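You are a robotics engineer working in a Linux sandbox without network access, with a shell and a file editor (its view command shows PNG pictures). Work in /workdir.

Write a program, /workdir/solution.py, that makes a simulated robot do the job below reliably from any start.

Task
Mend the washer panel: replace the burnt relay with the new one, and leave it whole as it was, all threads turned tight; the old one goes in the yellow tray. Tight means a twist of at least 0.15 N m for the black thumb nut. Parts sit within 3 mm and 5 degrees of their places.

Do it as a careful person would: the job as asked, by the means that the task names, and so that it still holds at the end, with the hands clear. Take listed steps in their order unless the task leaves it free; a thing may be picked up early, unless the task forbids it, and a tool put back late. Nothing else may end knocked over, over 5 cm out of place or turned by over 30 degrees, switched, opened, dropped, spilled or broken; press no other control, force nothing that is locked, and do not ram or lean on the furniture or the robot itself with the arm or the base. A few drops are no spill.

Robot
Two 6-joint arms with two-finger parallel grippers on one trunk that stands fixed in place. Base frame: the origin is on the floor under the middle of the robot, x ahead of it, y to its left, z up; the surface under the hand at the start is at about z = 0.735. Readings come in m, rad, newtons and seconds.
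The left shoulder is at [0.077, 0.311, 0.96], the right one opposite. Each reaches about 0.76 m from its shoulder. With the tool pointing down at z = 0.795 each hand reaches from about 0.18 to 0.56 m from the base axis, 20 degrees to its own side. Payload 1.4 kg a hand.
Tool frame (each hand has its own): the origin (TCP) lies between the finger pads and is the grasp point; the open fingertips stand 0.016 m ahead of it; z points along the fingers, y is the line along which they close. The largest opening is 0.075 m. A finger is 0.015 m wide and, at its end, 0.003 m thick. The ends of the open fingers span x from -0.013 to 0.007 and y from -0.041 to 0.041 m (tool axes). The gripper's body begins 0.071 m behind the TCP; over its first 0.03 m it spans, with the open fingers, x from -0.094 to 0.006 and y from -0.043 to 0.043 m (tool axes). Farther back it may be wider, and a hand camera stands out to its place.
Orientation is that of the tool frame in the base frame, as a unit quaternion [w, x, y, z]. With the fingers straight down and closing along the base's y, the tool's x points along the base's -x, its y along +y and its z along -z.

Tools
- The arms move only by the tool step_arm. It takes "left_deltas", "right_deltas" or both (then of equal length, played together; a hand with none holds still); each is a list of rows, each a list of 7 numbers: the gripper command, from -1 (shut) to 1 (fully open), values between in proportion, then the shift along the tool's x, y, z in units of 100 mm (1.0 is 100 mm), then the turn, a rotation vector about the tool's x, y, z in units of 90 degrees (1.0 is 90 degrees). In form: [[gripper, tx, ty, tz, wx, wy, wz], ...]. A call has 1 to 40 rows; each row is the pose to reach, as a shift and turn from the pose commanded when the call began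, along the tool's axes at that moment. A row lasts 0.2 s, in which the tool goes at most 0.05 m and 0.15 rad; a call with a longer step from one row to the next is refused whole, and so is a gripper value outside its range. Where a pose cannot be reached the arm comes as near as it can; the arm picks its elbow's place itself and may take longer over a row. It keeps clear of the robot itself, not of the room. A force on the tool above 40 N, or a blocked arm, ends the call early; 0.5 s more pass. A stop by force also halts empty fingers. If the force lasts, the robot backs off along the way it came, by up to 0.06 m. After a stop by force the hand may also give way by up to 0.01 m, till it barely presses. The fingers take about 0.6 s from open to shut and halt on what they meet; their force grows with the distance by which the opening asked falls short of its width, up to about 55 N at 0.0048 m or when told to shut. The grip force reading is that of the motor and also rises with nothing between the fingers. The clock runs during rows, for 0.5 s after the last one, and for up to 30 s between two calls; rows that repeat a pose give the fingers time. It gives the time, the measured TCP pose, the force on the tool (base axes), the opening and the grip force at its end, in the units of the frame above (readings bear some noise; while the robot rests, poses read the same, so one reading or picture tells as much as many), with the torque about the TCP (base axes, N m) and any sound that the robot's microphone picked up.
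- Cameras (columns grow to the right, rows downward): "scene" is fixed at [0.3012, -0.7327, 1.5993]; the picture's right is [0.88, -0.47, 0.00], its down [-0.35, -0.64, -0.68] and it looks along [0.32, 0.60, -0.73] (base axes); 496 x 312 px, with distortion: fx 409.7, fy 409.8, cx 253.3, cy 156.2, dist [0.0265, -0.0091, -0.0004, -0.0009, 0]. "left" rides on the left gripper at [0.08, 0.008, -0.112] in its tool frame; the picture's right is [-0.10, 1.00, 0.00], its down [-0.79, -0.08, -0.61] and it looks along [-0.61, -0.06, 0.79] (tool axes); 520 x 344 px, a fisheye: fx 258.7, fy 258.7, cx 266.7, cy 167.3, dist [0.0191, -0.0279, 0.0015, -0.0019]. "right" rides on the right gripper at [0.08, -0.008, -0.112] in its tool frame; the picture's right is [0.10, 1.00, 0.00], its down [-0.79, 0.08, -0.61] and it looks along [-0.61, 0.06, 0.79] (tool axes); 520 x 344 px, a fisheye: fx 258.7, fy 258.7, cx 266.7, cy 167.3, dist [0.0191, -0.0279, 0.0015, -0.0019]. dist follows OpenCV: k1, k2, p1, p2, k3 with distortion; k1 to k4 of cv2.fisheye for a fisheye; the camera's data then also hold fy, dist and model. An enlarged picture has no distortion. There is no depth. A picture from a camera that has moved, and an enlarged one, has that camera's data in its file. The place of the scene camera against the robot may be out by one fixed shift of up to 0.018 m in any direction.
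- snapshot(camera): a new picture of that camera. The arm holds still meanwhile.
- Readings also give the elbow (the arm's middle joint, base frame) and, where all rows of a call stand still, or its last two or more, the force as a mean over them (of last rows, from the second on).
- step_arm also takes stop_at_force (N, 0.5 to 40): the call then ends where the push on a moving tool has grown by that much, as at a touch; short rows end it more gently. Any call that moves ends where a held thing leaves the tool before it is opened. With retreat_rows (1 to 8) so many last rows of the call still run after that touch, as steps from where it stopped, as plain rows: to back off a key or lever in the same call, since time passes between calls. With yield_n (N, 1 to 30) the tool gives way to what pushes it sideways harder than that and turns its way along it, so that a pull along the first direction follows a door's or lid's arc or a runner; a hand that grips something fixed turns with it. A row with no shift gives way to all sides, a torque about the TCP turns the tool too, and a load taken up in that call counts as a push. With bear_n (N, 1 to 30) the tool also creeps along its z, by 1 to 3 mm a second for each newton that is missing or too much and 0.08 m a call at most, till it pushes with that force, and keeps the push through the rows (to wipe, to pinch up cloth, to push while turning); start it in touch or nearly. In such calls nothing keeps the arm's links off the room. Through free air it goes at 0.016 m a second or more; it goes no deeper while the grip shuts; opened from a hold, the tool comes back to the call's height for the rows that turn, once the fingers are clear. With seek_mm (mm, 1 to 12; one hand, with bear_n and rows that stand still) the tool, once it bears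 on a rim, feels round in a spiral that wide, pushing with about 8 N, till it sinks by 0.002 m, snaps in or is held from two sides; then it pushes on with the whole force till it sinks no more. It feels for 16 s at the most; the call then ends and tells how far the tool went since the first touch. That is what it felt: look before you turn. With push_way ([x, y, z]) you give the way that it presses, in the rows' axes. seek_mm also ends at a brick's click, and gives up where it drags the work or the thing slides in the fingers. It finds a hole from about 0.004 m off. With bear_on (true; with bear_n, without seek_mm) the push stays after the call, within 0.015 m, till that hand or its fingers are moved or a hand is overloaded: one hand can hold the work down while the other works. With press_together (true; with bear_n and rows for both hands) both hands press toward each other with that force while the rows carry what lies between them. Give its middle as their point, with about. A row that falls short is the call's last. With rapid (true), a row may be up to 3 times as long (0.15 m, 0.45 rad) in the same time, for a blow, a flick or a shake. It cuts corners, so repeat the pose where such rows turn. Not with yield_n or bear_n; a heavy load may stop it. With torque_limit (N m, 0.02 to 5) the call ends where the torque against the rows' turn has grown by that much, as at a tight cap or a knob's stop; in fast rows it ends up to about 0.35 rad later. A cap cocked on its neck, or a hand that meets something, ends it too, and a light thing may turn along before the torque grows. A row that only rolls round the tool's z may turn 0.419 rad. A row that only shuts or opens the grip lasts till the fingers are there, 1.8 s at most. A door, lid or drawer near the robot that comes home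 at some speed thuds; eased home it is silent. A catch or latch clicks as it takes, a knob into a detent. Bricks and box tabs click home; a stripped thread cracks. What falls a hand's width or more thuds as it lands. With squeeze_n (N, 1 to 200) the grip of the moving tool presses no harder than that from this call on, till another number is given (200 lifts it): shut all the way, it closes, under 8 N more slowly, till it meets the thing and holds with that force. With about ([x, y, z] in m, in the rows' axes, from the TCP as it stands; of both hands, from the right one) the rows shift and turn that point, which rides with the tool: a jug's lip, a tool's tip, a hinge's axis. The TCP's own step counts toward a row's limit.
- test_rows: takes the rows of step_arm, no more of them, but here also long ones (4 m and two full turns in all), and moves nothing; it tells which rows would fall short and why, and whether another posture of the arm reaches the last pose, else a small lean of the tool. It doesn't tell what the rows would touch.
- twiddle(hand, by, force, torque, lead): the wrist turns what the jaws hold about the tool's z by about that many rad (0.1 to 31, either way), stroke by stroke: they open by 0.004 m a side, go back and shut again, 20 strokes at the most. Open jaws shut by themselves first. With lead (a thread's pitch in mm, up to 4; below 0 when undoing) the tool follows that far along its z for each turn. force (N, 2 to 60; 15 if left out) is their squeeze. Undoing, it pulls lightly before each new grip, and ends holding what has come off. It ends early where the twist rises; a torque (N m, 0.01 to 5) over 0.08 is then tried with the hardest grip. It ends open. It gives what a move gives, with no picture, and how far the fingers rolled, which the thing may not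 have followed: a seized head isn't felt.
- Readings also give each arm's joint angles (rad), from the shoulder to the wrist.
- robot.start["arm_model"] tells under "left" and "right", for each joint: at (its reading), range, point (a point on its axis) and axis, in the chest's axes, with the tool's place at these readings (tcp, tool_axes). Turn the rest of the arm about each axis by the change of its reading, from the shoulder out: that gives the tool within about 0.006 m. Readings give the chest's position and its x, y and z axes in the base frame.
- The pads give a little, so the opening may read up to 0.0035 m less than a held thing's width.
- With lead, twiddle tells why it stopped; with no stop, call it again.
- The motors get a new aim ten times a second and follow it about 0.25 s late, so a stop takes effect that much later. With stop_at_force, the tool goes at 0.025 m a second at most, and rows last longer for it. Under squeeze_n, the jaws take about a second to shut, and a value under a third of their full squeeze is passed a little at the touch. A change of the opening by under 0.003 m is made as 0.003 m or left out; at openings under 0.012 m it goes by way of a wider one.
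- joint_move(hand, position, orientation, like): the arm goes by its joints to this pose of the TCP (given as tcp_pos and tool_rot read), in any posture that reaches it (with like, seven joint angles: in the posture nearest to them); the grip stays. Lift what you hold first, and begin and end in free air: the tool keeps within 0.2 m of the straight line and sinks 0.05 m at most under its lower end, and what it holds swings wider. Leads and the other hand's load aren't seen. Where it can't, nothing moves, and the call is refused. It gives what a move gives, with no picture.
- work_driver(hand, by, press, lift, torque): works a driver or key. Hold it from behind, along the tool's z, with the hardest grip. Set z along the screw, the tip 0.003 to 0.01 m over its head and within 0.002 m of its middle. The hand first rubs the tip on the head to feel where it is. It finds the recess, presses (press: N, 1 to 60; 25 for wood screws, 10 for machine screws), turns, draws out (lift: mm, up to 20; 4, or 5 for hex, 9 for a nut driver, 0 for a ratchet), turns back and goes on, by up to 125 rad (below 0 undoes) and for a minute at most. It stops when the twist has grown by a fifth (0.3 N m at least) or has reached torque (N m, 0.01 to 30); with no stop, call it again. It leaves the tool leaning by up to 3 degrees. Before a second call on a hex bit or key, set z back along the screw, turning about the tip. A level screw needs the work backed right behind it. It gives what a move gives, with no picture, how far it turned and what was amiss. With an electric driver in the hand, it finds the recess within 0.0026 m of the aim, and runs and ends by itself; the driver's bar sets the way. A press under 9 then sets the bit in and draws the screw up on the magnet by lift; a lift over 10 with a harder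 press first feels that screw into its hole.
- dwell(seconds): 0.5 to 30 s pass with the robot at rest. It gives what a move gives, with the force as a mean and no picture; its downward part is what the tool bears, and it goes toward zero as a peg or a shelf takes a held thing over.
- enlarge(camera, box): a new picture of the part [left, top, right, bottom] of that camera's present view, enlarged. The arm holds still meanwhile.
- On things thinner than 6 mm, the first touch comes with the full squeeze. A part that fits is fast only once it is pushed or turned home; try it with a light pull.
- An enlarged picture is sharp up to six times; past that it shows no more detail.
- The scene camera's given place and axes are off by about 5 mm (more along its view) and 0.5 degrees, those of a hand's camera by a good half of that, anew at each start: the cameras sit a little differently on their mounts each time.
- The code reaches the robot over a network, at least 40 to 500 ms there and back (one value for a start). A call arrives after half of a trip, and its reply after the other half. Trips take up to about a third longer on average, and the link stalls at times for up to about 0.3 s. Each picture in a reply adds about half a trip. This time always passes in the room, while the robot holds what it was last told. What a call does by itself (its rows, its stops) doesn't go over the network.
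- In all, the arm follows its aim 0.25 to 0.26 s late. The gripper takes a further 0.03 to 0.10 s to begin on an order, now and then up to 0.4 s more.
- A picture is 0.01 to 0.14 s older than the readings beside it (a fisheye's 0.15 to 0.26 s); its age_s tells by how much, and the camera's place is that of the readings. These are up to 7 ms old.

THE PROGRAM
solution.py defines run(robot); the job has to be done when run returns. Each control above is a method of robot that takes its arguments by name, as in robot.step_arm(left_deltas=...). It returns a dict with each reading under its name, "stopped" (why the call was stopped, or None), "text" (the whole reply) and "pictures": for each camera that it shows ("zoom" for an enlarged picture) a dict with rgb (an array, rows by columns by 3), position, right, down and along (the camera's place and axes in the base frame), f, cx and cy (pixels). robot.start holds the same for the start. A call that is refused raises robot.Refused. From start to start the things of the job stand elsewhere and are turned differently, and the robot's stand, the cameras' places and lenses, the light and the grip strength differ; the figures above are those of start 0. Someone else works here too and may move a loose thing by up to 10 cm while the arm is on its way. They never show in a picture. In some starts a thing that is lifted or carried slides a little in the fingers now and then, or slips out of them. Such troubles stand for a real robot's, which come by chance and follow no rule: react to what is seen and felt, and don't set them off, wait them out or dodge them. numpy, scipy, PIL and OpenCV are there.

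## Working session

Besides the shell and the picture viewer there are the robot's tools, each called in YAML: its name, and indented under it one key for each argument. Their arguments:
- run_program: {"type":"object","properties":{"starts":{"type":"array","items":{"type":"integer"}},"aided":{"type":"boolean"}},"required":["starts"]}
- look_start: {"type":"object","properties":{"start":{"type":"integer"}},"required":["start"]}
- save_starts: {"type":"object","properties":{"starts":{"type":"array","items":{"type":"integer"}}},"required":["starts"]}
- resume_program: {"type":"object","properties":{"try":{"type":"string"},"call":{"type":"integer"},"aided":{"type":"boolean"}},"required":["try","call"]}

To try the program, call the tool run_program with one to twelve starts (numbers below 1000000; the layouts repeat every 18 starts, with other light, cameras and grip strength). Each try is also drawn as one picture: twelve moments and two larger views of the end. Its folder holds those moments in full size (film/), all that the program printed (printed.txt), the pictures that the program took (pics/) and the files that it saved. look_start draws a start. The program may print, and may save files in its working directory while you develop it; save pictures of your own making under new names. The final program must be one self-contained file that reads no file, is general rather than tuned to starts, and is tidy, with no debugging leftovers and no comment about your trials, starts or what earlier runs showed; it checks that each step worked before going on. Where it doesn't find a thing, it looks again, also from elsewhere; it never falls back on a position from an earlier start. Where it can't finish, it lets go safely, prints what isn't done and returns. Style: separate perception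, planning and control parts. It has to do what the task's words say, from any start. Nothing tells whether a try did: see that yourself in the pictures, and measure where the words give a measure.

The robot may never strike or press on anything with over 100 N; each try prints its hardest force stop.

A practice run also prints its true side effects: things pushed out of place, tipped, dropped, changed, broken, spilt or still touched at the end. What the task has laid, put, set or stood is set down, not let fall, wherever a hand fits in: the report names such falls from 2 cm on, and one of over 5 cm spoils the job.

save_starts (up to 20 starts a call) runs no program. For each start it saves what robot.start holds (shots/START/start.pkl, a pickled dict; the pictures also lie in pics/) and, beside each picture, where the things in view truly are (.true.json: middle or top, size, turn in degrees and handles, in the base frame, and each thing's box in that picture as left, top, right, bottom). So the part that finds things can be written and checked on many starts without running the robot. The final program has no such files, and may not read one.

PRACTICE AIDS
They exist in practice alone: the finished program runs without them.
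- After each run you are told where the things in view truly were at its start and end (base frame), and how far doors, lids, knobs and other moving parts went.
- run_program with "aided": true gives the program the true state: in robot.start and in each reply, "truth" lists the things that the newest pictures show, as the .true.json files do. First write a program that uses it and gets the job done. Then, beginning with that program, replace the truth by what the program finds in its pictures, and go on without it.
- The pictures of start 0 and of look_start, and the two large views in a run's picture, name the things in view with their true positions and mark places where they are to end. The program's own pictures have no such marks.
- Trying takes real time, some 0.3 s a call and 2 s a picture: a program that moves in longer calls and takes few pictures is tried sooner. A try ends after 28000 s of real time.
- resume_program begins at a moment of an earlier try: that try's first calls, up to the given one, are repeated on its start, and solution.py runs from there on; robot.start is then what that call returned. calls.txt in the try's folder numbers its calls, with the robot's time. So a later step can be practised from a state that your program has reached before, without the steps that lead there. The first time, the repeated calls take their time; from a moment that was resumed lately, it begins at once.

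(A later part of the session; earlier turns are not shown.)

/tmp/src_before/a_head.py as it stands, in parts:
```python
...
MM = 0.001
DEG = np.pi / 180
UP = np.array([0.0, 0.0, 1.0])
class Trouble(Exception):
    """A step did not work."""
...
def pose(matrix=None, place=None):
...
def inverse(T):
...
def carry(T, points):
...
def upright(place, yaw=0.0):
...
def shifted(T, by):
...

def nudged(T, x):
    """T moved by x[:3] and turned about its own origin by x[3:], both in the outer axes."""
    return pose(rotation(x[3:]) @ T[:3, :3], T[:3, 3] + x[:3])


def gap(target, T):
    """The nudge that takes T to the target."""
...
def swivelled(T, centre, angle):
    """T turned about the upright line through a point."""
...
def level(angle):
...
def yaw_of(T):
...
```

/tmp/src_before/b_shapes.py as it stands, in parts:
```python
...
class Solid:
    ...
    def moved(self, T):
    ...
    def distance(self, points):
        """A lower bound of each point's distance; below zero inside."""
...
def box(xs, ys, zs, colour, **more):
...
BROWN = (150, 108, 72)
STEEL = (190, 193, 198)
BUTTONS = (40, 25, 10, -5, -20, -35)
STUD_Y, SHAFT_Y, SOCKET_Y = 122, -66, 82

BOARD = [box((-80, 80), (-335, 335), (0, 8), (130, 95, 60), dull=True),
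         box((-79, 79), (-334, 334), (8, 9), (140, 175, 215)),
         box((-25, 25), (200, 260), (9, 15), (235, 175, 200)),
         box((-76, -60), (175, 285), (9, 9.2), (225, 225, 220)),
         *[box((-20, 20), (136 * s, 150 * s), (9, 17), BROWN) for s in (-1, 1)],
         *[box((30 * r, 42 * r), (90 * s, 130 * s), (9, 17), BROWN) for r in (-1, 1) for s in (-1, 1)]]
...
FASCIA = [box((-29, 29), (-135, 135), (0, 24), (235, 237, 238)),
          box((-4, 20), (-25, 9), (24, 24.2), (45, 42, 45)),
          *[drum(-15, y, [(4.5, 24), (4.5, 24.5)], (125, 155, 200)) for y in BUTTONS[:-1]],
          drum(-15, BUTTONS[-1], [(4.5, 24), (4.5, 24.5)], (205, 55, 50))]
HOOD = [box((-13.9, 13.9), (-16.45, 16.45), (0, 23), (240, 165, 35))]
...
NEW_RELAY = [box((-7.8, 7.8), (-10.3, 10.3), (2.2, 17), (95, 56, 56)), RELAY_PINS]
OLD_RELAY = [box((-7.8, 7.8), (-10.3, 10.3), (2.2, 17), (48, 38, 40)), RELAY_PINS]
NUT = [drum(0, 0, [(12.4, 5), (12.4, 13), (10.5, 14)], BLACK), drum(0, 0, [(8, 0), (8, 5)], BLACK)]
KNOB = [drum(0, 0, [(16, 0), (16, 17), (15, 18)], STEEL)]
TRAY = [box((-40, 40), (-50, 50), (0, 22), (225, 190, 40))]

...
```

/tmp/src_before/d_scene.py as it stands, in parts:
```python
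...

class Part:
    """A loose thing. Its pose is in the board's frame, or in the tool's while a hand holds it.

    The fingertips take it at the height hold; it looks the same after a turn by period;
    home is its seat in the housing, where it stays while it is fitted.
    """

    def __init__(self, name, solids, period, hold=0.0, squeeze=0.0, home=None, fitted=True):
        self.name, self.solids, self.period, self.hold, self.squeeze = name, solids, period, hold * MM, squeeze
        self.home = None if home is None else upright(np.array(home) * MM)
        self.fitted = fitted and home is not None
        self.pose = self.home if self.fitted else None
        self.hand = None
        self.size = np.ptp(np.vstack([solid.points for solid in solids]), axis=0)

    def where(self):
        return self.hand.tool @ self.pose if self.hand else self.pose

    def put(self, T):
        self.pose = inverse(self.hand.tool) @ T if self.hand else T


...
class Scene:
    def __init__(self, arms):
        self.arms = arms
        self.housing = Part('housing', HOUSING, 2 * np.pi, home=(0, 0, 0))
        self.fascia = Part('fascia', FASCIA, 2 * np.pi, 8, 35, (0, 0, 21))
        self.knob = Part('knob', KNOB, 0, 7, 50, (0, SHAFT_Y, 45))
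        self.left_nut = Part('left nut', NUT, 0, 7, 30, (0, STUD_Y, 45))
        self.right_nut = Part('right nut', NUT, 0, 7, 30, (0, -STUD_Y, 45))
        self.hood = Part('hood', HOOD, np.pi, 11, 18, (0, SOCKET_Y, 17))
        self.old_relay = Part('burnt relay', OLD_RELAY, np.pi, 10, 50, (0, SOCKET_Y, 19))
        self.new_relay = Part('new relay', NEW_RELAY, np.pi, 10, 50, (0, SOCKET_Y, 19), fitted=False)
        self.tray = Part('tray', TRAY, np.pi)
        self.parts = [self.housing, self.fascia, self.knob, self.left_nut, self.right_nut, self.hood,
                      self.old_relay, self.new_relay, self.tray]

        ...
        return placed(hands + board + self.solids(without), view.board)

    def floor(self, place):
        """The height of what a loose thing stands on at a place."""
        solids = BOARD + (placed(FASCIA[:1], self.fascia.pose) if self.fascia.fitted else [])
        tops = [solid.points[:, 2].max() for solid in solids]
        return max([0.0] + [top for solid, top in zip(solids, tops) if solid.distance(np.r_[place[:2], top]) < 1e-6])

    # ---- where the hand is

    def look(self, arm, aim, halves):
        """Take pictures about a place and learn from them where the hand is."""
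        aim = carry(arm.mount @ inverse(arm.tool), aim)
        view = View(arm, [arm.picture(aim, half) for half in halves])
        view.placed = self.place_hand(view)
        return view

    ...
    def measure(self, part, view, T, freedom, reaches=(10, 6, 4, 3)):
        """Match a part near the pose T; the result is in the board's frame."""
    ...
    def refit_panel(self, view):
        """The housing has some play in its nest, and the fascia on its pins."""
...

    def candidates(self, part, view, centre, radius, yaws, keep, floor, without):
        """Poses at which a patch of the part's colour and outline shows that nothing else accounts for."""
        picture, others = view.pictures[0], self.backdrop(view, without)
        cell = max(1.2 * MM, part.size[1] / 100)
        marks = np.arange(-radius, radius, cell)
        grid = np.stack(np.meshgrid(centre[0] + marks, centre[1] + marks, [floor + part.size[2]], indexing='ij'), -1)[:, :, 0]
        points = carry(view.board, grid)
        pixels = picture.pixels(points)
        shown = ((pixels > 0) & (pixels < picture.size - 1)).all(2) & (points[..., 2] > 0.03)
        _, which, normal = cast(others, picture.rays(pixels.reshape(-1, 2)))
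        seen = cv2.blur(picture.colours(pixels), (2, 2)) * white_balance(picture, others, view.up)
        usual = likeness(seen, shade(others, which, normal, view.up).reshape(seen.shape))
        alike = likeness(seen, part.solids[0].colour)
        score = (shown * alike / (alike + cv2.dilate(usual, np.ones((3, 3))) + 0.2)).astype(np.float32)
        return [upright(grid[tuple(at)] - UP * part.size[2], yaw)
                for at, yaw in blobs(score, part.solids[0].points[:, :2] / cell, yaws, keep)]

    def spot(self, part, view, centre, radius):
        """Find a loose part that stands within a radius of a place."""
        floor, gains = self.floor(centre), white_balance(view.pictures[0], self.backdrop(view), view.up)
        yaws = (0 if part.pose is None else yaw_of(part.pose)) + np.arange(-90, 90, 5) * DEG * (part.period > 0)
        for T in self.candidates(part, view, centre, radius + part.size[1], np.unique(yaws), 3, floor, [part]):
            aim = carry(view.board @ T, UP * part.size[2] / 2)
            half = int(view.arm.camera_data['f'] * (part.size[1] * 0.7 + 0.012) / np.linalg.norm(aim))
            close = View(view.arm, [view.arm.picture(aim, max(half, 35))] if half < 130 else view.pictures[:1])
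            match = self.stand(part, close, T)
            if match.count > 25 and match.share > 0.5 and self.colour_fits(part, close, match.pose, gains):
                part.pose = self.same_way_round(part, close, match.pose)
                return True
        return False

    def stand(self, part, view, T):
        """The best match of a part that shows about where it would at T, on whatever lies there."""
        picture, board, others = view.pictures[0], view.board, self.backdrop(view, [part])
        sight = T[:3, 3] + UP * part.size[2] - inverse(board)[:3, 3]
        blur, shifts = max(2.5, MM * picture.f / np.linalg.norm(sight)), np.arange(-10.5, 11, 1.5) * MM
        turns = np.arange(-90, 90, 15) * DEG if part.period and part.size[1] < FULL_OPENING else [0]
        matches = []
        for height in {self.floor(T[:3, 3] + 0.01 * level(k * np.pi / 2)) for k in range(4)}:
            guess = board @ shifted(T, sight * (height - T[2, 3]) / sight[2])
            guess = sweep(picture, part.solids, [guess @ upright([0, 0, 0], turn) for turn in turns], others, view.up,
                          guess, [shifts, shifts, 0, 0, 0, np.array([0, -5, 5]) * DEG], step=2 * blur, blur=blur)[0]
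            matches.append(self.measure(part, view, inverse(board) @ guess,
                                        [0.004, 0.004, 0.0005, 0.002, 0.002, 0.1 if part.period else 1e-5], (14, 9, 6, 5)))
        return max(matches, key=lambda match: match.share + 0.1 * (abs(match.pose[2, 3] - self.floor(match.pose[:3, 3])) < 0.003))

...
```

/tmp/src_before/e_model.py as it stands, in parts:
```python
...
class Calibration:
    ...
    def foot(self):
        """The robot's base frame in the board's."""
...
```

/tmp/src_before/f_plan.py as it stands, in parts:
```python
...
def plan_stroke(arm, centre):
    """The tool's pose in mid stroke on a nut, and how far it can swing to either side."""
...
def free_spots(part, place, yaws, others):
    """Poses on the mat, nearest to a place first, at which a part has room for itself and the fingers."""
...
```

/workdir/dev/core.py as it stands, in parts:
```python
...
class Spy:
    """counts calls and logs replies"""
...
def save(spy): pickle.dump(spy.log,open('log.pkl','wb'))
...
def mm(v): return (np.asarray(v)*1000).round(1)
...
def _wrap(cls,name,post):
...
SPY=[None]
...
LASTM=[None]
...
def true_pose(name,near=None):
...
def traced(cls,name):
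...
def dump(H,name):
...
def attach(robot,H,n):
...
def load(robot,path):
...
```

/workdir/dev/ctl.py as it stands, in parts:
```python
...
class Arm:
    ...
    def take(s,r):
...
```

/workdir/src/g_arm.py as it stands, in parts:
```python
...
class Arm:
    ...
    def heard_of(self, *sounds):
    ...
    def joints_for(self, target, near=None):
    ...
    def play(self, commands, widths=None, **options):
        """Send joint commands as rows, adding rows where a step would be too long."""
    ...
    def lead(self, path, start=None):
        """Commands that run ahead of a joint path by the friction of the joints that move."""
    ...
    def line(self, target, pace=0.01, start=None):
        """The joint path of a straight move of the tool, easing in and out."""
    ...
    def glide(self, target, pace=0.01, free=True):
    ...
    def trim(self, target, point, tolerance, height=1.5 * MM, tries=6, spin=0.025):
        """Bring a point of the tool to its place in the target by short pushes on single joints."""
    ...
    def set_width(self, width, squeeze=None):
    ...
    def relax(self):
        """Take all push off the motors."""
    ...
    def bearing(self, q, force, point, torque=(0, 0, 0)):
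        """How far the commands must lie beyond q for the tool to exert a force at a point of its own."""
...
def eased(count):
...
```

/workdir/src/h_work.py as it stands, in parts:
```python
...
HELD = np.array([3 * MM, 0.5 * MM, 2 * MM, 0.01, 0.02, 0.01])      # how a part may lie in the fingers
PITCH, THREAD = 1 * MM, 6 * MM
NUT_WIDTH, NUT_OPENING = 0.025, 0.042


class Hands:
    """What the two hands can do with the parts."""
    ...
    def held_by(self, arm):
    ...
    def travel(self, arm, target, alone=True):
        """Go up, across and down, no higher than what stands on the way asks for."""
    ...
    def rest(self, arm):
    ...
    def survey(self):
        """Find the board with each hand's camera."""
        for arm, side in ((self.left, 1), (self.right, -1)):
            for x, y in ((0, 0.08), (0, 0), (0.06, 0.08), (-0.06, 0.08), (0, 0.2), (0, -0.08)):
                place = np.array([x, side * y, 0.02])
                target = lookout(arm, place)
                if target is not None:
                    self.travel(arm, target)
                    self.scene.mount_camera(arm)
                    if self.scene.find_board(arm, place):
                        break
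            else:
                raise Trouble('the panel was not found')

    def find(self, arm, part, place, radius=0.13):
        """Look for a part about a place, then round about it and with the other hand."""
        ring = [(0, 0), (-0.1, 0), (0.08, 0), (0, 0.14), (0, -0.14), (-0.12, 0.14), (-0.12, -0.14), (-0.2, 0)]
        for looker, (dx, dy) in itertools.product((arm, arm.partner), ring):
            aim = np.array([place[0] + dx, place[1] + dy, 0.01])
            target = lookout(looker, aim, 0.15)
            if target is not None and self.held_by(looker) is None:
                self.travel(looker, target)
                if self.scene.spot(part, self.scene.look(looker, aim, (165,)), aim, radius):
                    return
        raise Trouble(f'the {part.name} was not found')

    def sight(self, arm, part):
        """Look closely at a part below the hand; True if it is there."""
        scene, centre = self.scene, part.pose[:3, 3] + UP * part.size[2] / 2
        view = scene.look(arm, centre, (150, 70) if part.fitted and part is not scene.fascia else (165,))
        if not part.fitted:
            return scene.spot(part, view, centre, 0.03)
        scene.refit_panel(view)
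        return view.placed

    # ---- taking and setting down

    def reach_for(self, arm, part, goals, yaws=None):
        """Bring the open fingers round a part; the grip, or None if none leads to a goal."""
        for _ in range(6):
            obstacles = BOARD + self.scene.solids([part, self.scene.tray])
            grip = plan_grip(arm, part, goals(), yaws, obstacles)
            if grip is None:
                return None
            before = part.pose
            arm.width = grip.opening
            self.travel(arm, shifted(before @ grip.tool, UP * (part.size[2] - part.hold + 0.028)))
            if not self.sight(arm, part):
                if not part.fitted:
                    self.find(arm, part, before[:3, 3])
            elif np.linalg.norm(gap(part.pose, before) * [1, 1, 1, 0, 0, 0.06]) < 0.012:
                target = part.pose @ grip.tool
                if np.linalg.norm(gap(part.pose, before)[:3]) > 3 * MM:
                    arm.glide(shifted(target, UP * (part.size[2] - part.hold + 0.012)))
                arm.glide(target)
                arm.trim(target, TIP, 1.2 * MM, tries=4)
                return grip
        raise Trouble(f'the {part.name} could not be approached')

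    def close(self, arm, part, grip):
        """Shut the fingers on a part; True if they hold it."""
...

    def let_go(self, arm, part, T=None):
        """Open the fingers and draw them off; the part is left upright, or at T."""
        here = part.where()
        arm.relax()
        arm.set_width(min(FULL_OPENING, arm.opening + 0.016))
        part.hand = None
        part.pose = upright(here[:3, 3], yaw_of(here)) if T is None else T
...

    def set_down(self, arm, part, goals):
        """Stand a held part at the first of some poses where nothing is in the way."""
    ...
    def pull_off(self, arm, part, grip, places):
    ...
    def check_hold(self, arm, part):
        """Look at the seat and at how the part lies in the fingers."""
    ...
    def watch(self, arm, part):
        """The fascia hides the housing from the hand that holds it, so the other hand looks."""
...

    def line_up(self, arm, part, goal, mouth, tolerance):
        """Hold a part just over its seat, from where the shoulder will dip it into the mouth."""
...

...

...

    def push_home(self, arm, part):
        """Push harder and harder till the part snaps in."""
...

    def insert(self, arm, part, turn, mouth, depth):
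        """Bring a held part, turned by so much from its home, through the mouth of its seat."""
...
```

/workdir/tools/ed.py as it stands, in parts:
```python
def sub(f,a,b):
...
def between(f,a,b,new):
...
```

```bash
cd /workdir; python - <<'E'
import sys;sys.path.insert(0,'/workdir/tools')
from ed import *
sub('b_shapes.py',"TRAY = [box((-40, 40), (-50, 50), (0, 22), (225, 190, 40))]","""TRAY = [box((-40, 40), (-50, 50), (0, 4), YELLOW),
        *[box((37 * s, 40 * s), (-50, 50), (0, 22), YELLOW) for s in (-1, 1)],
        *[box((-40, 40), (47 * s, 50 * s), (0, 22), YELLOW) for s in (-1, 1)]]""")
sub('b_shapes.py',"STEEL = (190, 193, 198)\n","STEEL = (190, 193, 198)\nYELLOW = (225, 190, 40)\n")
between('d_scene.py','class Part:','    def where(','''class Part:
    """A loose thing. Its pose is in the board's frame, or in the tool's while a hand holds it.

    It looks the same after a turn by period, and the fingertips take it at the height hold.
    Home is its seat in the housing. Let down there, it first meets the seat at the height
    mouth, and it has gone in once it is lower than depth. Lengths are given in mm.
    """

    def __init__(self, name, solids, period, hold=0, squeeze=0, home=None, mouth=0, depth=0):
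        self.name, self.solids, self.period, self.squeeze = name, solids, period, squeeze
        self.hold, self.mouth, self.depth = hold * MM, mouth * MM, depth * MM
        self.pose = self.home = None if home is None else upright(np.array(home) * MM)
        self.fitted = home is not None
        self.hand = None
        self.size = np.ptp(np.vstack([solid.points for solid in solids]), axis=0)

''')
between('d_scene.py',"        self.fascia = Part(","        self.tray = Part",'''        self.fascia = Part('fascia', FASCIA, 2 * np.pi, 8, 35, (0, 0, 21), 36, 22.5)
        self.knob = Part('knob', KNOB, 0, 7, 50, (0, SHAFT_Y, 45), 57, 48.5)
        self.left_nut = Part('left nut', NUT, 0, 7, 30, (0, STUD_Y, 45), 57, 54)
        self.right_nut = Part('right nut', NUT, 0, 7, 30, (0, -STUD_Y, 45), 57, 54)
        self.hood = Part('hood', HOOD, np.pi, 11, 18, (0, SOCKET_Y, 17), 24.5, 18.5)
        self.old_relay = Part('burnt relay', OLD_RELAY, np.pi, 10, 50, (0, SOCKET_Y, 19), 24)
        self.new_relay = Part('new relay', NEW_RELAY, np.pi, 10, 50, (0, SOCKET_Y, 19), 24, 21.3)
        self.new_relay.pose, self.new_relay.fitted = None, False
''')
between('d_scene.py','    def floor(','    # ---- where the hand is','''    def floor(self, place, part):
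        """The height of what a loose part would stand on at a place."""
        bases = [self.fascia] * self.fascia.fitted + [self.tray] * (self.tray.pose is not None and part is not self.tray)
        solids = BOARD + [base.solids[0].moved(base.pose) for base in bases]
        tops = [solid.points[:, 2].max() for solid in solids]
        return max([0.0] + [top for solid, top in zip(solids, tops) if solid.distance(np.r_[place[:2], top]) < 1e-6])

''')
sub('d_scene.py',"floor, gains = self.floor(centre),","floor, gains = self.floor(centre, part),")
sub('d_scene.py',"self.floor(T[:3, 3] + 0.01 * level(k * np.pi / 2))","self.floor(T[:3, 3] + 0.01 * level(k * np.pi / 2), part)")
sub('d_scene.py',"        return max(matches, key=lambda match: match.share + 0.1 * (abs(match.pose[2, 3] - self.floor(match.pose[:3, 3])) < 0.003))",
"""        grounded = [abs(match.pose[2, 3] - self.floor(match.pose[:3, 3], part)) < 3 * MM for match in matches]
        return matches[np.argmax([match.share for match in matches] + 0.15 * np.array(grounded))]""")
sub('d_scene.py',"np.array([0, -5, 5]) * DEG], step","np.array([0, -5, 5]) * DEG if part.period else 0], step")
sub('d_scene.py','''    def candidates(''','''    def offset(self, part, view):
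        """How far a part on the panel is from its seat, as a nudge; None if it is not seen there."""
        seat, matches = self.seat(part), []
        for rise in (0, 3 * MM, 6 * MM):
            matches.append(self.measure(part, view, shifted(seat, UP * rise),
                                        [0.6 * MM, 0.6 * MM, 3 * MM, 0.03, 0.03, 0.02 if part.period else 1e-5]))
        best = max(matches, key=lambda match: match.share)
        return gap(best.pose, seat) if best.share > 0.5 and best.count > 15 else None

    def candidates(''')
between('h_work.py','    def insert(',None,'''    def insert(self, arm, part):
        """Bring a held part through the mouth of its seat."""
        scene = self.scene
        hover = {scene.fascia: 0.066, scene.hood: 0.045}.get(part, part.mouth + 0.012)
        self.travel(arm, at_height(scene.seat(part), hover) @ inverse(part.pose))
        for dx, dy in ((0, 0), (0, 0), (1, 0), (-1, 0), (0, 1), (0, -1)):
            def goal():
                return shifted(scene.seat(part), np.array([dx, dy, 0]) * 1.2 * MM)

            self.line_up(arm, part, goal)
            arm.heard = ''
            for _ in range(3):
                if self.lower(arm, part, goal()):
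                    self.look_over(arm, part)
                    if part.where()[2, 3] < part.depth + 0.7 * MM:
                        return
                else:
                    break
            arm.relax()
            arm.glide(at_height(goal(), part.mouth + 0.01) @ inverse(part.pose), free=False)
        raise Trouble(f'the {part.name} does not go into its seat')

    # ---- turning nuts

    def straddle(self, arm, nut, way):
        """Bring the open fingers round a nut on its stud; the joint path of a stroke, and its angle."""
        def stroke():
            centre = self.scene.seat(nut)[:3, 3] + UP * nut.hold
            T, swing = plan_stroke(arm, centre)
            return [swivelled(T, centre, way * swing * (2 * s - 1)) for s in np.r_[0, eased(10)]], 2 * swing

        arm.width = NUT_OPENING
        self.travel(arm, shifted(stroke()[0][0], UP * 0.03))
        self.sight(arm, nut)
        poses, angle = stroke()
        arm.glide(poses[0])
        arm.trim(poses[0], TIP, 1 * MM, tries=4)
        path = [arm.q]
        for T in poses:
            path.append(arm.joints_for(T, path[-1]))
        return np.array(path[1:]), angle

    def spin(self, arm, nut, turns, squeeze):
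        """Turn a nut stroke by stroke, undoing it for turns above 0. The squeeze sets where the fingers slip."""
        path, angle = self.straddle(arm, nut, np.sign(turns))
        go, back, correction = arm.lead(path[1:], path[0]), arm.lead(path[-2::-1], path[-1]), np.zeros(6)
        for _ in range(int(np.ceil(abs(turns) * 2 * np.pi / angle))):
            arm.play([arm.command, *go, go[-1], go[-1], *(back + np.outer(eased(len(back)), correction))],
                     [0] * (len(go) + 2) + [NUT_OPENING] * (len(back) + 1), rapid=True, squeeze_n=squeeze)
            correction += 0.5 * (path[0] - arm.q)

    def tighten(self, arm, nut):
        """With the fingers round a nut, twist it firmly; True if it stood the twist without turning on."""
        arm.relax()
        arm.set_width(0, 48)
        q, T, centre, twist = arm.q, arm.tool, self.scene.seat(nut)[:3, 3], 0.0
        for angle in np.arange(0.03, 0.2, 0.015) if abs(arm.opening - nut.size[0]) < 0.005 else ():
            command = arm.lead([arm.joints_for(swivelled(T, centre, -angle))], q)[0]
            arm.play([command] * 3)
            twist = max(twist, (abs(command[5] - arm.q[5]) - arm.friction[5]) * WRIST_STIFFNESS)
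            if twist > FIRM_TWIST:
                break
        arm.relax()
        arm.set_width(NUT_OPENING)
        if arm.heard_of('crack'):
            raise Trouble(f'the thread of the {nut.name} has stripped')
        return twist > 0.7 * FIRM_TWIST
''')
sub('h_work.py',"PITCH, THREAD = 1 * MM, 6 * MM\nNUT_WIDTH, NUT_OPENING = 0.025, 0.042\n","NUT_OPENING = 0.042\nWRIST_STIFFNESS = 8.3            # N m at the nut for each rad that the wrist's roll trails its command\nFIRM_TWIST = 0.29                # N m\n")
between('h_work.py','    def line_up(','    def push_home(','''    def look_over(self, arm, part):
        return self.watch(arm, part) if part is self.scene.fascia else self.check_hold(arm, part)

    def line_up(self, arm, part, goal):
        """Hold a part just over its seat, from where the shoulder will dip it into the mouth."""
        def target(lowest, highest):
            way, over = arm.swing(part.pose[:3, 3]), np.clip(part.where()[2, 3] - part.mouth, lowest, highest)
            return shifted(at_height(goal(), part.mouth), way / way[2] * over) @ inverse(part.pose)

        self.check_hold(arm, part)
        if part is self.scene.fascia:
            self.watch(arm, part)
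        arm.glide(target(4 * MM, 4 * MM), 0.006)
        self.look_over(arm, part)
        for _ in range(3):
            if arm.trim(target(2.5 * MM, 5 * MM), part.pose[:3, 3], 0.5 * MM, tries=4, spin=min(0.025, MM / part.size[1])):
                break

    def lower(self, arm, part, goal):
        """Let a part down into its seat, wriggling where it catches; True if it went in."""
        point, stalls, before = part.pose[:3, 3], 0, np.inf
        if part.where()[2, 3] > part.mouth:
            arm.dip(point, part.where()[2, 3] - part.mouth + 3 * MM)
        while part.where()[2, 3] > part.depth:
            stalls = stalls + 1 if before - part.where()[2, 3] < 1 * MM else 0
            if stalls > 6:
                return False
            before = part.where()[2, 3]
            path = arm.line(at_height(goal, max(before - 0.007, part.depth - 0.003)) @ inverse(part.pose), 0.004)
            commands = list(arm.lead(path))
            if stalls:
                middle = np.r_[path[-1][0], commands[-1][1:3], path[-1][3:]]
                commands = [middle + arm.bearing(path[-1], (0.6 + 0.45 * stalls) * size * level(k * 0.9) - 1.5 * UP, point)
                            for k, size in enumerate([0.5, 1, 1, 1, 1, 1, 1, 1, 0.5, 0])]
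            arm.play(commands + commands[-1:])
        return True

''')
sub('a_head.py','''def nudged(''','''def at_height(T, z):
    return shifted(T, UP * (z - T[2, 3]))


def nudged(''')
between('h_work.py','    def sight(','    # ---- taking','''    def sight(self, arm, part):
        """Look closely at a part below the hand; the view if the part is there."""
        scene, centre = self.scene, part.pose[:3, 3] + UP * part.size[2] / 2
        view = scene.look(arm, centre, (150, 70) if part.fitted and part is not scene.fascia else (165,))
        if not part.fitted:
            return scene.spot(part, view, centre, 0.03) and view
        scene.refit_panel(view)
        return view.placed and view

    def offset(self, arm, part):
        """How far a part on the panel is seen to be from its seat, as a nudge."""
        for _ in range(3):
            view = self.sight(arm, part)
            offset = self.scene.offset(part, view) if view else None
            if offset is not None:
                return offset
            arm.glide(shifted(arm.tool, [0.006, 0, 0.012]))
        return None

''')
sub('h_work.py',"if target is not None and self.held_by(looker) is None:","if target is not None:")
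sub('h_work.py',"obstacles = BOARD + self.scene.solids([part, self.scene.tray])","obstacles = BOARD + self.scene.solids([part])")
sub('h_work.py','''    def let_go(''','''    def take(self, arms, part, goals, yaws=None, holds=None):
        """Take a part with the first of some hands that can bring it to a goal; that hand, or None.

        A push fit needs the other hand to hold the panel down at one of some places.
        """
        for arm in arms:
            for _ in range(4):
                grip = self.reach_for(arm, part, goals, yaws(arm) if yaws else None)
                if grip is None:
                    break
                if self.pull_off(arm, part, grip, holds) if holds and part.fitted else self.close(arm, part, grip):
                    return arm
            else:
                raise Trouble(f'the {part.name} could not be taken')
        return None

    def lift_out(self, arm, part):
        """Draw a held part straight up out of its seat; True if it has come."""
        start = part.where()[2, 3]
        arm.glide(shifted(arm.tool, UP * (max(part.mouth, start) + 0.012 - start)), 0.005, free=False)
        part.fitted = part.where()[2, 3] < start + 0.006
        return not part.fitted

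    def let_go(''')
E
cat > src/i_job.py <<'E'
# ======================================================================================
# The job
# ======================================================================================

TURNS, THREAD = 6, 6 * MM          # of a nut, from tight to free
PARKING = {'knob': (-0.125, -0.06), 'right nut': (-0.125, -0.15), 'left nut': (-0.125, 0.15), 'fascia': (-0.205, 0),
           'hood': (-0.125, 0.085), 'burnt relay': (-0.125, 0.01), 'new relay': (-0.125, 0.21)}
HOLDS = {'knob': [(6, 16, 45), (6, 28, 45)], 'burnt relay': [(8, -3, 38.7)]}      # mm, for the second hand


class Job:
    def __init__(self, robot):
        self.hands = Hands(robot)
        self.scene, self.left, self.right = self.hands.scene, self.hands.left, self.hands.right

    def steps(self):
        scene = self.scene
        return [('find the panel and the parts', self.survey),
                ('pull the knob off', self.remove, scene.knob),
                ('undo the right nut', self.undo, scene.right_nut),
                ('undo the left nut', self.undo, scene.left_nut),
                ('lift the fascia off', self.remove, scene.fascia),
                ('lift the hood off', self.remove, scene.hood),
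                ('pull the burnt relay out', self.remove, scene.old_relay),
                ('put the burnt relay in the tray', self.scrap, scene.old_relay),
                ('plug the new relay in', self.fit, scene.new_relay),
                ('put the hood back', self.fit, scene.hood),
                ('put the fascia back', self.fit, scene.fascia),
                ('do the left nut up', self.fasten, scene.left_nut),
                ('do the right nut up', self.fasten, scene.right_nut),
                ('push the knob on', self.fit, scene.knob),
                ('draw the hands back', self.withdraw)]

    # ---- who takes what, and how

    def arms_for(self, part):
        """The hands that may handle a part, the one on its side of the panel first."""
        y = carry(inverse(self.left.calibration.foot()), self.scene.seat(part)[:3, 3])[1] \
            if part is self.scene.fascia else part.home[1, 3]
        return [self.left, self.right] if y > 0 else [self.right, self.left]

    def yaws_for(self, part):
        """The hand's yaws against a part with which the fingers have room at its seat."""
        def yaws(arm):
            if part is self.scene.fascia:
                return [90 * DEG if arm is self.right else -90 * DEG]
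            return [0.0] if part.period else None

        return yaws

    def parking(self, part, yaws=(0,)):
        return free_spots(part, PARKING[part.name], yaws, BOARD + self.scene.solids([part]))

    # ---- the steps

    def survey(self):
        self.hands.survey()
        self.hands.find(self.right, self.scene.tray, np.array([0, -0.255, 0]))
        self.hands.find(self.left, self.scene.new_relay, np.array([-0.03, 0.25, 0]))

    def remove(self, part):
        """Take a part off the panel and stand it on the mat; False if it does not come."""
        hands = self.hands
        holds = [carry(self.scene.housing.pose, np.array(place) * MM) for place in HOLDS.get(part.name, ())]
        arm = hands.take(self.arms_for(part), part, lambda: self.parking(part), self.yaws_for(part), holds)
        if arm is None:
            raise Trouble(f'the {part.name} is out of reach')
        if part.fitted and not hands.lift_out(arm, part):
            hands.let_go(arm, part)
            return False
        hands.set_down(arm, part, self.parking(part))
        return True

    def undo(self, nut):
        hands, arm, turns = self.hands, self.arms_for(nut)[0], TURNS
        for _ in range(3):
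            if nut.fitted:
                hands.spin(arm, nut, turns + 0.5, 45)
                hands.rise(arm, 0.025)
                offset = hands.offset(arm, nut)
                turns = 1 if offset is None else max(1, TURNS * (1 - offset[2] / THREAD))
                nut.pose = shifted(self.scene.seat(nut), UP * THREAD)
            if turns < 2.5 or not nut.fitted:
                if self.remove(nut):
                    return True
        return False

    def scrap(self, relay):
        """Stand the burnt relay in the tray."""
        hands, scene, tray = self.hands, self.scene, self.scene.tray

        def goals():
            place = carry(tray.pose, UP * 4 * MM)
            return [upright(place, yaw_of(relay.where()) + turn * DEG) for turn in (0, 20, -20, 45, -45)]

        arm = hands.take([self.right, self.left], relay, goals)
        if arm is None:
            raise Trouble('the tray is out of reach')
        for _ in range(4):
            before = tray.pose[:3, 3]
            targets = [at_height(goal, 0.05) @ inverse(relay.pose) for goal in goals()]
            hands.travel(arm, next(filter(arm.reaches, targets), targets[0]))
            if not hands.sight(arm, tray):
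                hands.find(arm, tray, before)
            elif np.linalg.norm(tray.pose[:3, 3] - before) < 0.015:
                hands.set_down(arm, relay, goals())
                return bool(hands.sight(arm, relay)) and abs(carry(inverse(tray.pose), relay.pose[:3, 3])[:2]).max() < 0.03
        return False

    def bring(self, part):
        """Take a part from where it stands and let it down into its seat; the hand that holds it."""
        hands = self.hands
        for _ in range(3):
            arm = hands.take(self.arms_for(part), part, lambda: [self.scene.seat(part)], self.yaws_for(part))
            if arm is not None:
                hands.insert(arm, part)
                return arm

            def spots():
                return self.parking(part, np.array([0, 25, -25, 50, -50]) * DEG)

            arm = hands.take(self.arms_for(part), part, spots)
            if arm is None:
                break
            hands.set_down(arm, part, spots())
        raise Trouble(f'the {part.name} is out of reach')

    def fit(self, part):
        """Put a part in its place on the panel; True if it is seen to sit there."""
        hands, scene = self.hands, self.scene
        arm = self.bring(part)
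        home = part not in (scene.knob, scene.new_relay) or hands.push_home(arm, part)
        hands.let_go(arm, part, scene.seat(part))
        part.fitted = True
        offset = hands.offset(arm, part)
        return home and offset is not None and abs(offset[2]) < 2.5 * MM and np.linalg.norm(offset[3:5]) < 4 * DEG

    def fasten(self, nut):
        hands, turns = self.hands, TURNS + 0.3
        arm = self.bring(nut)
        hands.let_go(arm, nut, shifted(self.scene.seat(nut), UP * THREAD))
        nut.fitted = True
        for _ in range(4):
            hands.spin(arm, nut, -turns, 20)
            tight = hands.tighten(arm, nut)
            nut.pose = self.scene.seat(nut)
            hands.rise(arm, 0.025)
            offset = hands.offset(arm, nut)
            if tight and offset is not None and offset[2] < 2.5 * MM:
                return True
            turns = 2 if offset is None else max(1, TURNS * offset[2] / THREAD)
        return False

    def withdraw(self):
        for arm in (self.left, self.right):
            self.hands.rest(arm)
E
cat > dev/job.py <<'E'
from core import *
import core
def _off(r,a,k,pre):
    if not pre: print('     offset',a[1].name,None if r[0] is None else mm(r[0]),f's={LASTM[0].share:.2f}',true_pose(a[1].name,a[1].pose[:3,3]))
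core._wrap(Scene,'offset',_off)
def _say(name):
    def post(r,a,k,pre):
        if not pre:
            p=[x for x in a if isinstance(x,Part)];arm=[x for x in a if isinstance(x,Arm)]
            print(f' [{SPY[0].n}] {name}',p[0].name if p else '',r[0] if isinstance(r[0],(bool,np.bool_)) else '',*(['o',arm[0].opening] if arm else []),*([mm(p[0].where()[:3,3]),true_pose(p[0].name,p[0].where()[:3,3])] if p and p[0].pose is not None else []),flush=True)
    core._wrap(Hands,name,post)
for n in('close','pull','lift_out','let_go','lower','push_home','tighten','hold_down','spin'): _say(n)
def drive(robot,ck=None,first=0,last=99,pre=None):
    job=Job.__new__(Job)
    if ck: H=load(robot,ck)
    else:
        spy=Spy(robot);H=Hands(spy);attach(robot,H,0)
    job.hands=H;job.scene,job.left,job.right=H.scene,H.left,H.right
    try:
        if pre: pre(job)
        for i,(name,f,*a) in list(enumerate(job.steps()))[first:last+1]:
            print('######',i,name,flush=True)
            r=f(*a);print('###### result',r)
            dump(H,str(i+1))
            if r is not None and not r: break
    finally: save(SPY[0])
E
cat > solution.py <<'E'
import sys;sys.path.insert(0,'/workdir/dev')
from job import *
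traced(Hands,'lower');traced(Hands,'push_home');traced(Hands,'tighten')
def pre(job):
    sc=job.scene;new=Scene([])
    for p,n in zip(sc.parts,new.parts): p.mouth,p.depth,p.solids=n.mouth,n.depth,n.solids
    job.hands.find(job.right,sc.tray,np.array([0,-0.255,0]))
    print(job.scrap(sc.old_relay));dump(job.hands,'scrap')
def run(robot):
    drive(robot,'027_start9/ck_fascia_done.pkl',11,pre=pre)
E
```

```text
(no output)
```

resume_program:
  try: "027_start9"
  call: 508
  aided: true

```text
start 9: the program ran to its end; ended at 1619 s after 188 calls; force stops 0; side effects: none; picture: runs/029_start9/film.png
truly, at the start (base frame, m): white fascia middle [0.48, -0.015, 0.768], turned -90.0 degrees; new relay middle [0.43, 0.197, 0.752], turned -21.0 degrees; black thumb nut middle [0.48, 0.107, 0.787], turned -90.0 degrees; black thumb nut middle [0.48, -0.137, 0.787], turned -90.0 degrees; programme knob middle [0.48, -0.081, 0.789], turned -90.0 degrees; scrap top [0.48, -0.27, 0.748], turned -90.0 degrees; yellow tray middle [0.48, -0.27, 0.755], turned -90.0 degrees; control panel housing middle [0.48, -0.015, 0.768], turned -90.0 degrees; panel kit board middle [0.48, -0.015, 0.743], turned -90.0 degrees; blue t-shirt middle [0.526, 0.467, 0.781], its own corners (two of the hem, then the upper outer ends) [[0.569, 0.565, 0.737], [0.55, 0.533, 0.736], [0.486, 0.564, 0.766], [0.5, 0.563, 0.739]], the middle of its top edge [0.505, 0.408, 0.814], 12% lying open; yellow towel middle [0.509, -0.487, 0.759], its own corners [[0.527, -0.403, 0.738], [0.583, -0.493, 0.74], [0.541, -0.637, 0.748], [0.532, -0.422, 0.775]], 24% lying open
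truly, at the end (base frame, m): white fascia middle [0.481, -0.015, 0.768], turned -90.0 degrees; black thumb nut middle [0.481, 0.107, 0.787], turned 106.0 degrees; black thumb nut middle [0.48, -0.137, 0.787], turned 84.0 degrees; programme knob middle [0.48, -0.081, 0.789], turned -91.0 degrees; burnt relay middle [0.479, -0.27, 0.756], turned -178.0 degrees; scrap top [0.481, -0.27, 0.748], turned -90.0 degrees; yellow tray middle [0.481, -0.27, 0.755], turned -90.0 degrees; yellow towel middle [0.509, -0.487, 0.759], its own corners [[0.527, -0.403, 0.738], [0.583, -0.493, 0.74], [0.541, -0.637, 0.748], [0.532, -0.422, 0.775]], 24% lying open; blue t-shirt middle [0.526, 0.467, 0.781], its own corners (two of the hem, then the upper outer ends) [[0.569, 0.565, 0.737], [0.55, 0.533, 0.736], [0.486, 0.564, 0.766], [0.5, 0.563, 0.739]], the middle of its top edge [0.505, 0.408, 0.814], 12% lying open; control panel housing middle [0.48, -0.015, 0.768], turned -90.0 degrees; panel kit board middle [0.48, -0.015, 0.743], turned -90.0 degrees
#### 13 push the knob on
  [665] look r n=353 s=0.97 [-0.8  1.3  0.6  0.6 -2.   5.3]
     spot knob True (array([-62.7, -35.1,   9.2]), 0) true ([-62.0, -35.0, 9.0], -1.0, 0)
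 [668] close knob True o 0.0308 [-62.7 -35.1   9.2] ([-62.0, -35.0, 9.0], -1.0, 0)
  [671] look r n=619 s=0.98 [ 0.2 -0.9 -0.3  0.9 -0.6 -1.3]
     refit knob n=87 s=0.27 [0. 0. 0. 0. 0. 0.] at [ -3.1 -65.9  66. ]
  [674] look r n=633 s=1.00 [-0.3  0.4 -0.2 -0.3 -0.4  1.1]
     refit knob n=139 s=0.44 [0. 0. 0. 0. 0. 0.] at [  0.4 -64.4  60.1]
     trim False 4 [ 0.4 -0.3  0. ] -> [-0.4 -0.5 -0.2] [ 5. -1. -4.]
     trim True 1 [-0.3 -0.5  0. ] -> [0.2 0.2 0.2] [ 8. -3. -3.]
      [680] r F [-3.9 -2.7  2.8] lag [ 1. 19. -2. -3.  0. -0.] o 0.0308 ([-1.5, -66.3, 52.9], ([0.0, -66.0, 54.0], -1.0, 1))
      [681] r F [3.  1.9 1.7] lag [ -2.  -9.  16. -22.  -7.  10.] o 0.0308 ([-0.1, -65.4, 46.3], ([0.0, -65.0, 47.0], -1.0, 0))
 [681] lower knob True o 0.0308 [ -0.1 -65.4  46.3] ([0.0, -65.0, 47.0], -1.0, 0)
  [683] look r n=597 s=0.99 [-0.1  0.3 -0.  -0.9 -0.1  0.1]
     refit knob n=121 s=0.41 [0. 0. 0. 0. 0. 0.] at [ -0.1 -65.2  46.3]
      [684] r F [-2.4 -1.7  3.9] lag [-1. 30. 17. 24.  2.  0.] o 0.0308 ([-1.0, -65.4, 45.1], ([0.0, -65.0, 47.0], -1.0, 0))
      [685] r F [-3.8 -1.3  6.8] lag [-0. 45. 27. 38.  2.  0.] o 0.0308 ([-1.2, -65.6, 44.4], ([0.0, -65.0, 47.0], -1.0, 0))
      [686] r F [-5.6 -2.   9.3] lag [-0. 61. 37. 50.  2.  0.] o 0.0308 ([-2.0, -66.1, 43.7], ([0.0, -65.0, 46.0], -1.0, 0))
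      [687] r F [-1.8 -1.4 13.4] lag [-1. 75. 48. 62.  2.  0.] o 0.0308 ([-2.4, -66.1, 42.8], ([0.0, -65.0, 46.0], -1.0, 0))
      [688] r F [-4.3 -3.  16.2] lag [-1. 91. 58. 73.  4. -1.] o 0.0308 ([-3.4, -66.2, 42.3], ([0.0, -66.0, 46.0], -1.0, 0))
   [689] step_arm: None {'heard': 'snap'}
      [689] r F [-1.3 -0.3 19. ] lag [ -2. 105.  68.  88.   4.  -1.] o 0.0308 ([-4.2, -66.5, 40.8], ([0.0, -66.0, 45.0], -1.0, 0))
      [690] r F [-2.  -0.8  2.2] lag [ 1.  5.  2.  0. -1.  0.] o 0.0308 ([-1.2, -65.2, 44.5], ([0.0, -66.0, 45.0], -1.0, 0))
 [690] push_home knob True o 0.0308 [ -1.2 -65.2  44.5] ([0.0, -66.0, 45.0], -1.0, 0)
 [693] let_go knob  o 0.0468 [ -0.2 -65.3  45. ] ([0.0, -66.0, 45.0], -1.0, 0)
  [695] look r n=797 s=1.00 [-0.2 -0.6 -0.3  0.5 -1.9 -1.1]
     offset knob [  0.2   0.2  -0.3 -14.2  36.7  -1.2] s=0.35 ([0.0, -66.0, 45.0], -1.0, 0)
###### result True
== checkpoint 14 call 695 t=1611.3
###### 14 draw the hands back
###### result None
== checkpoint 15 call 696 t=1618.4
```

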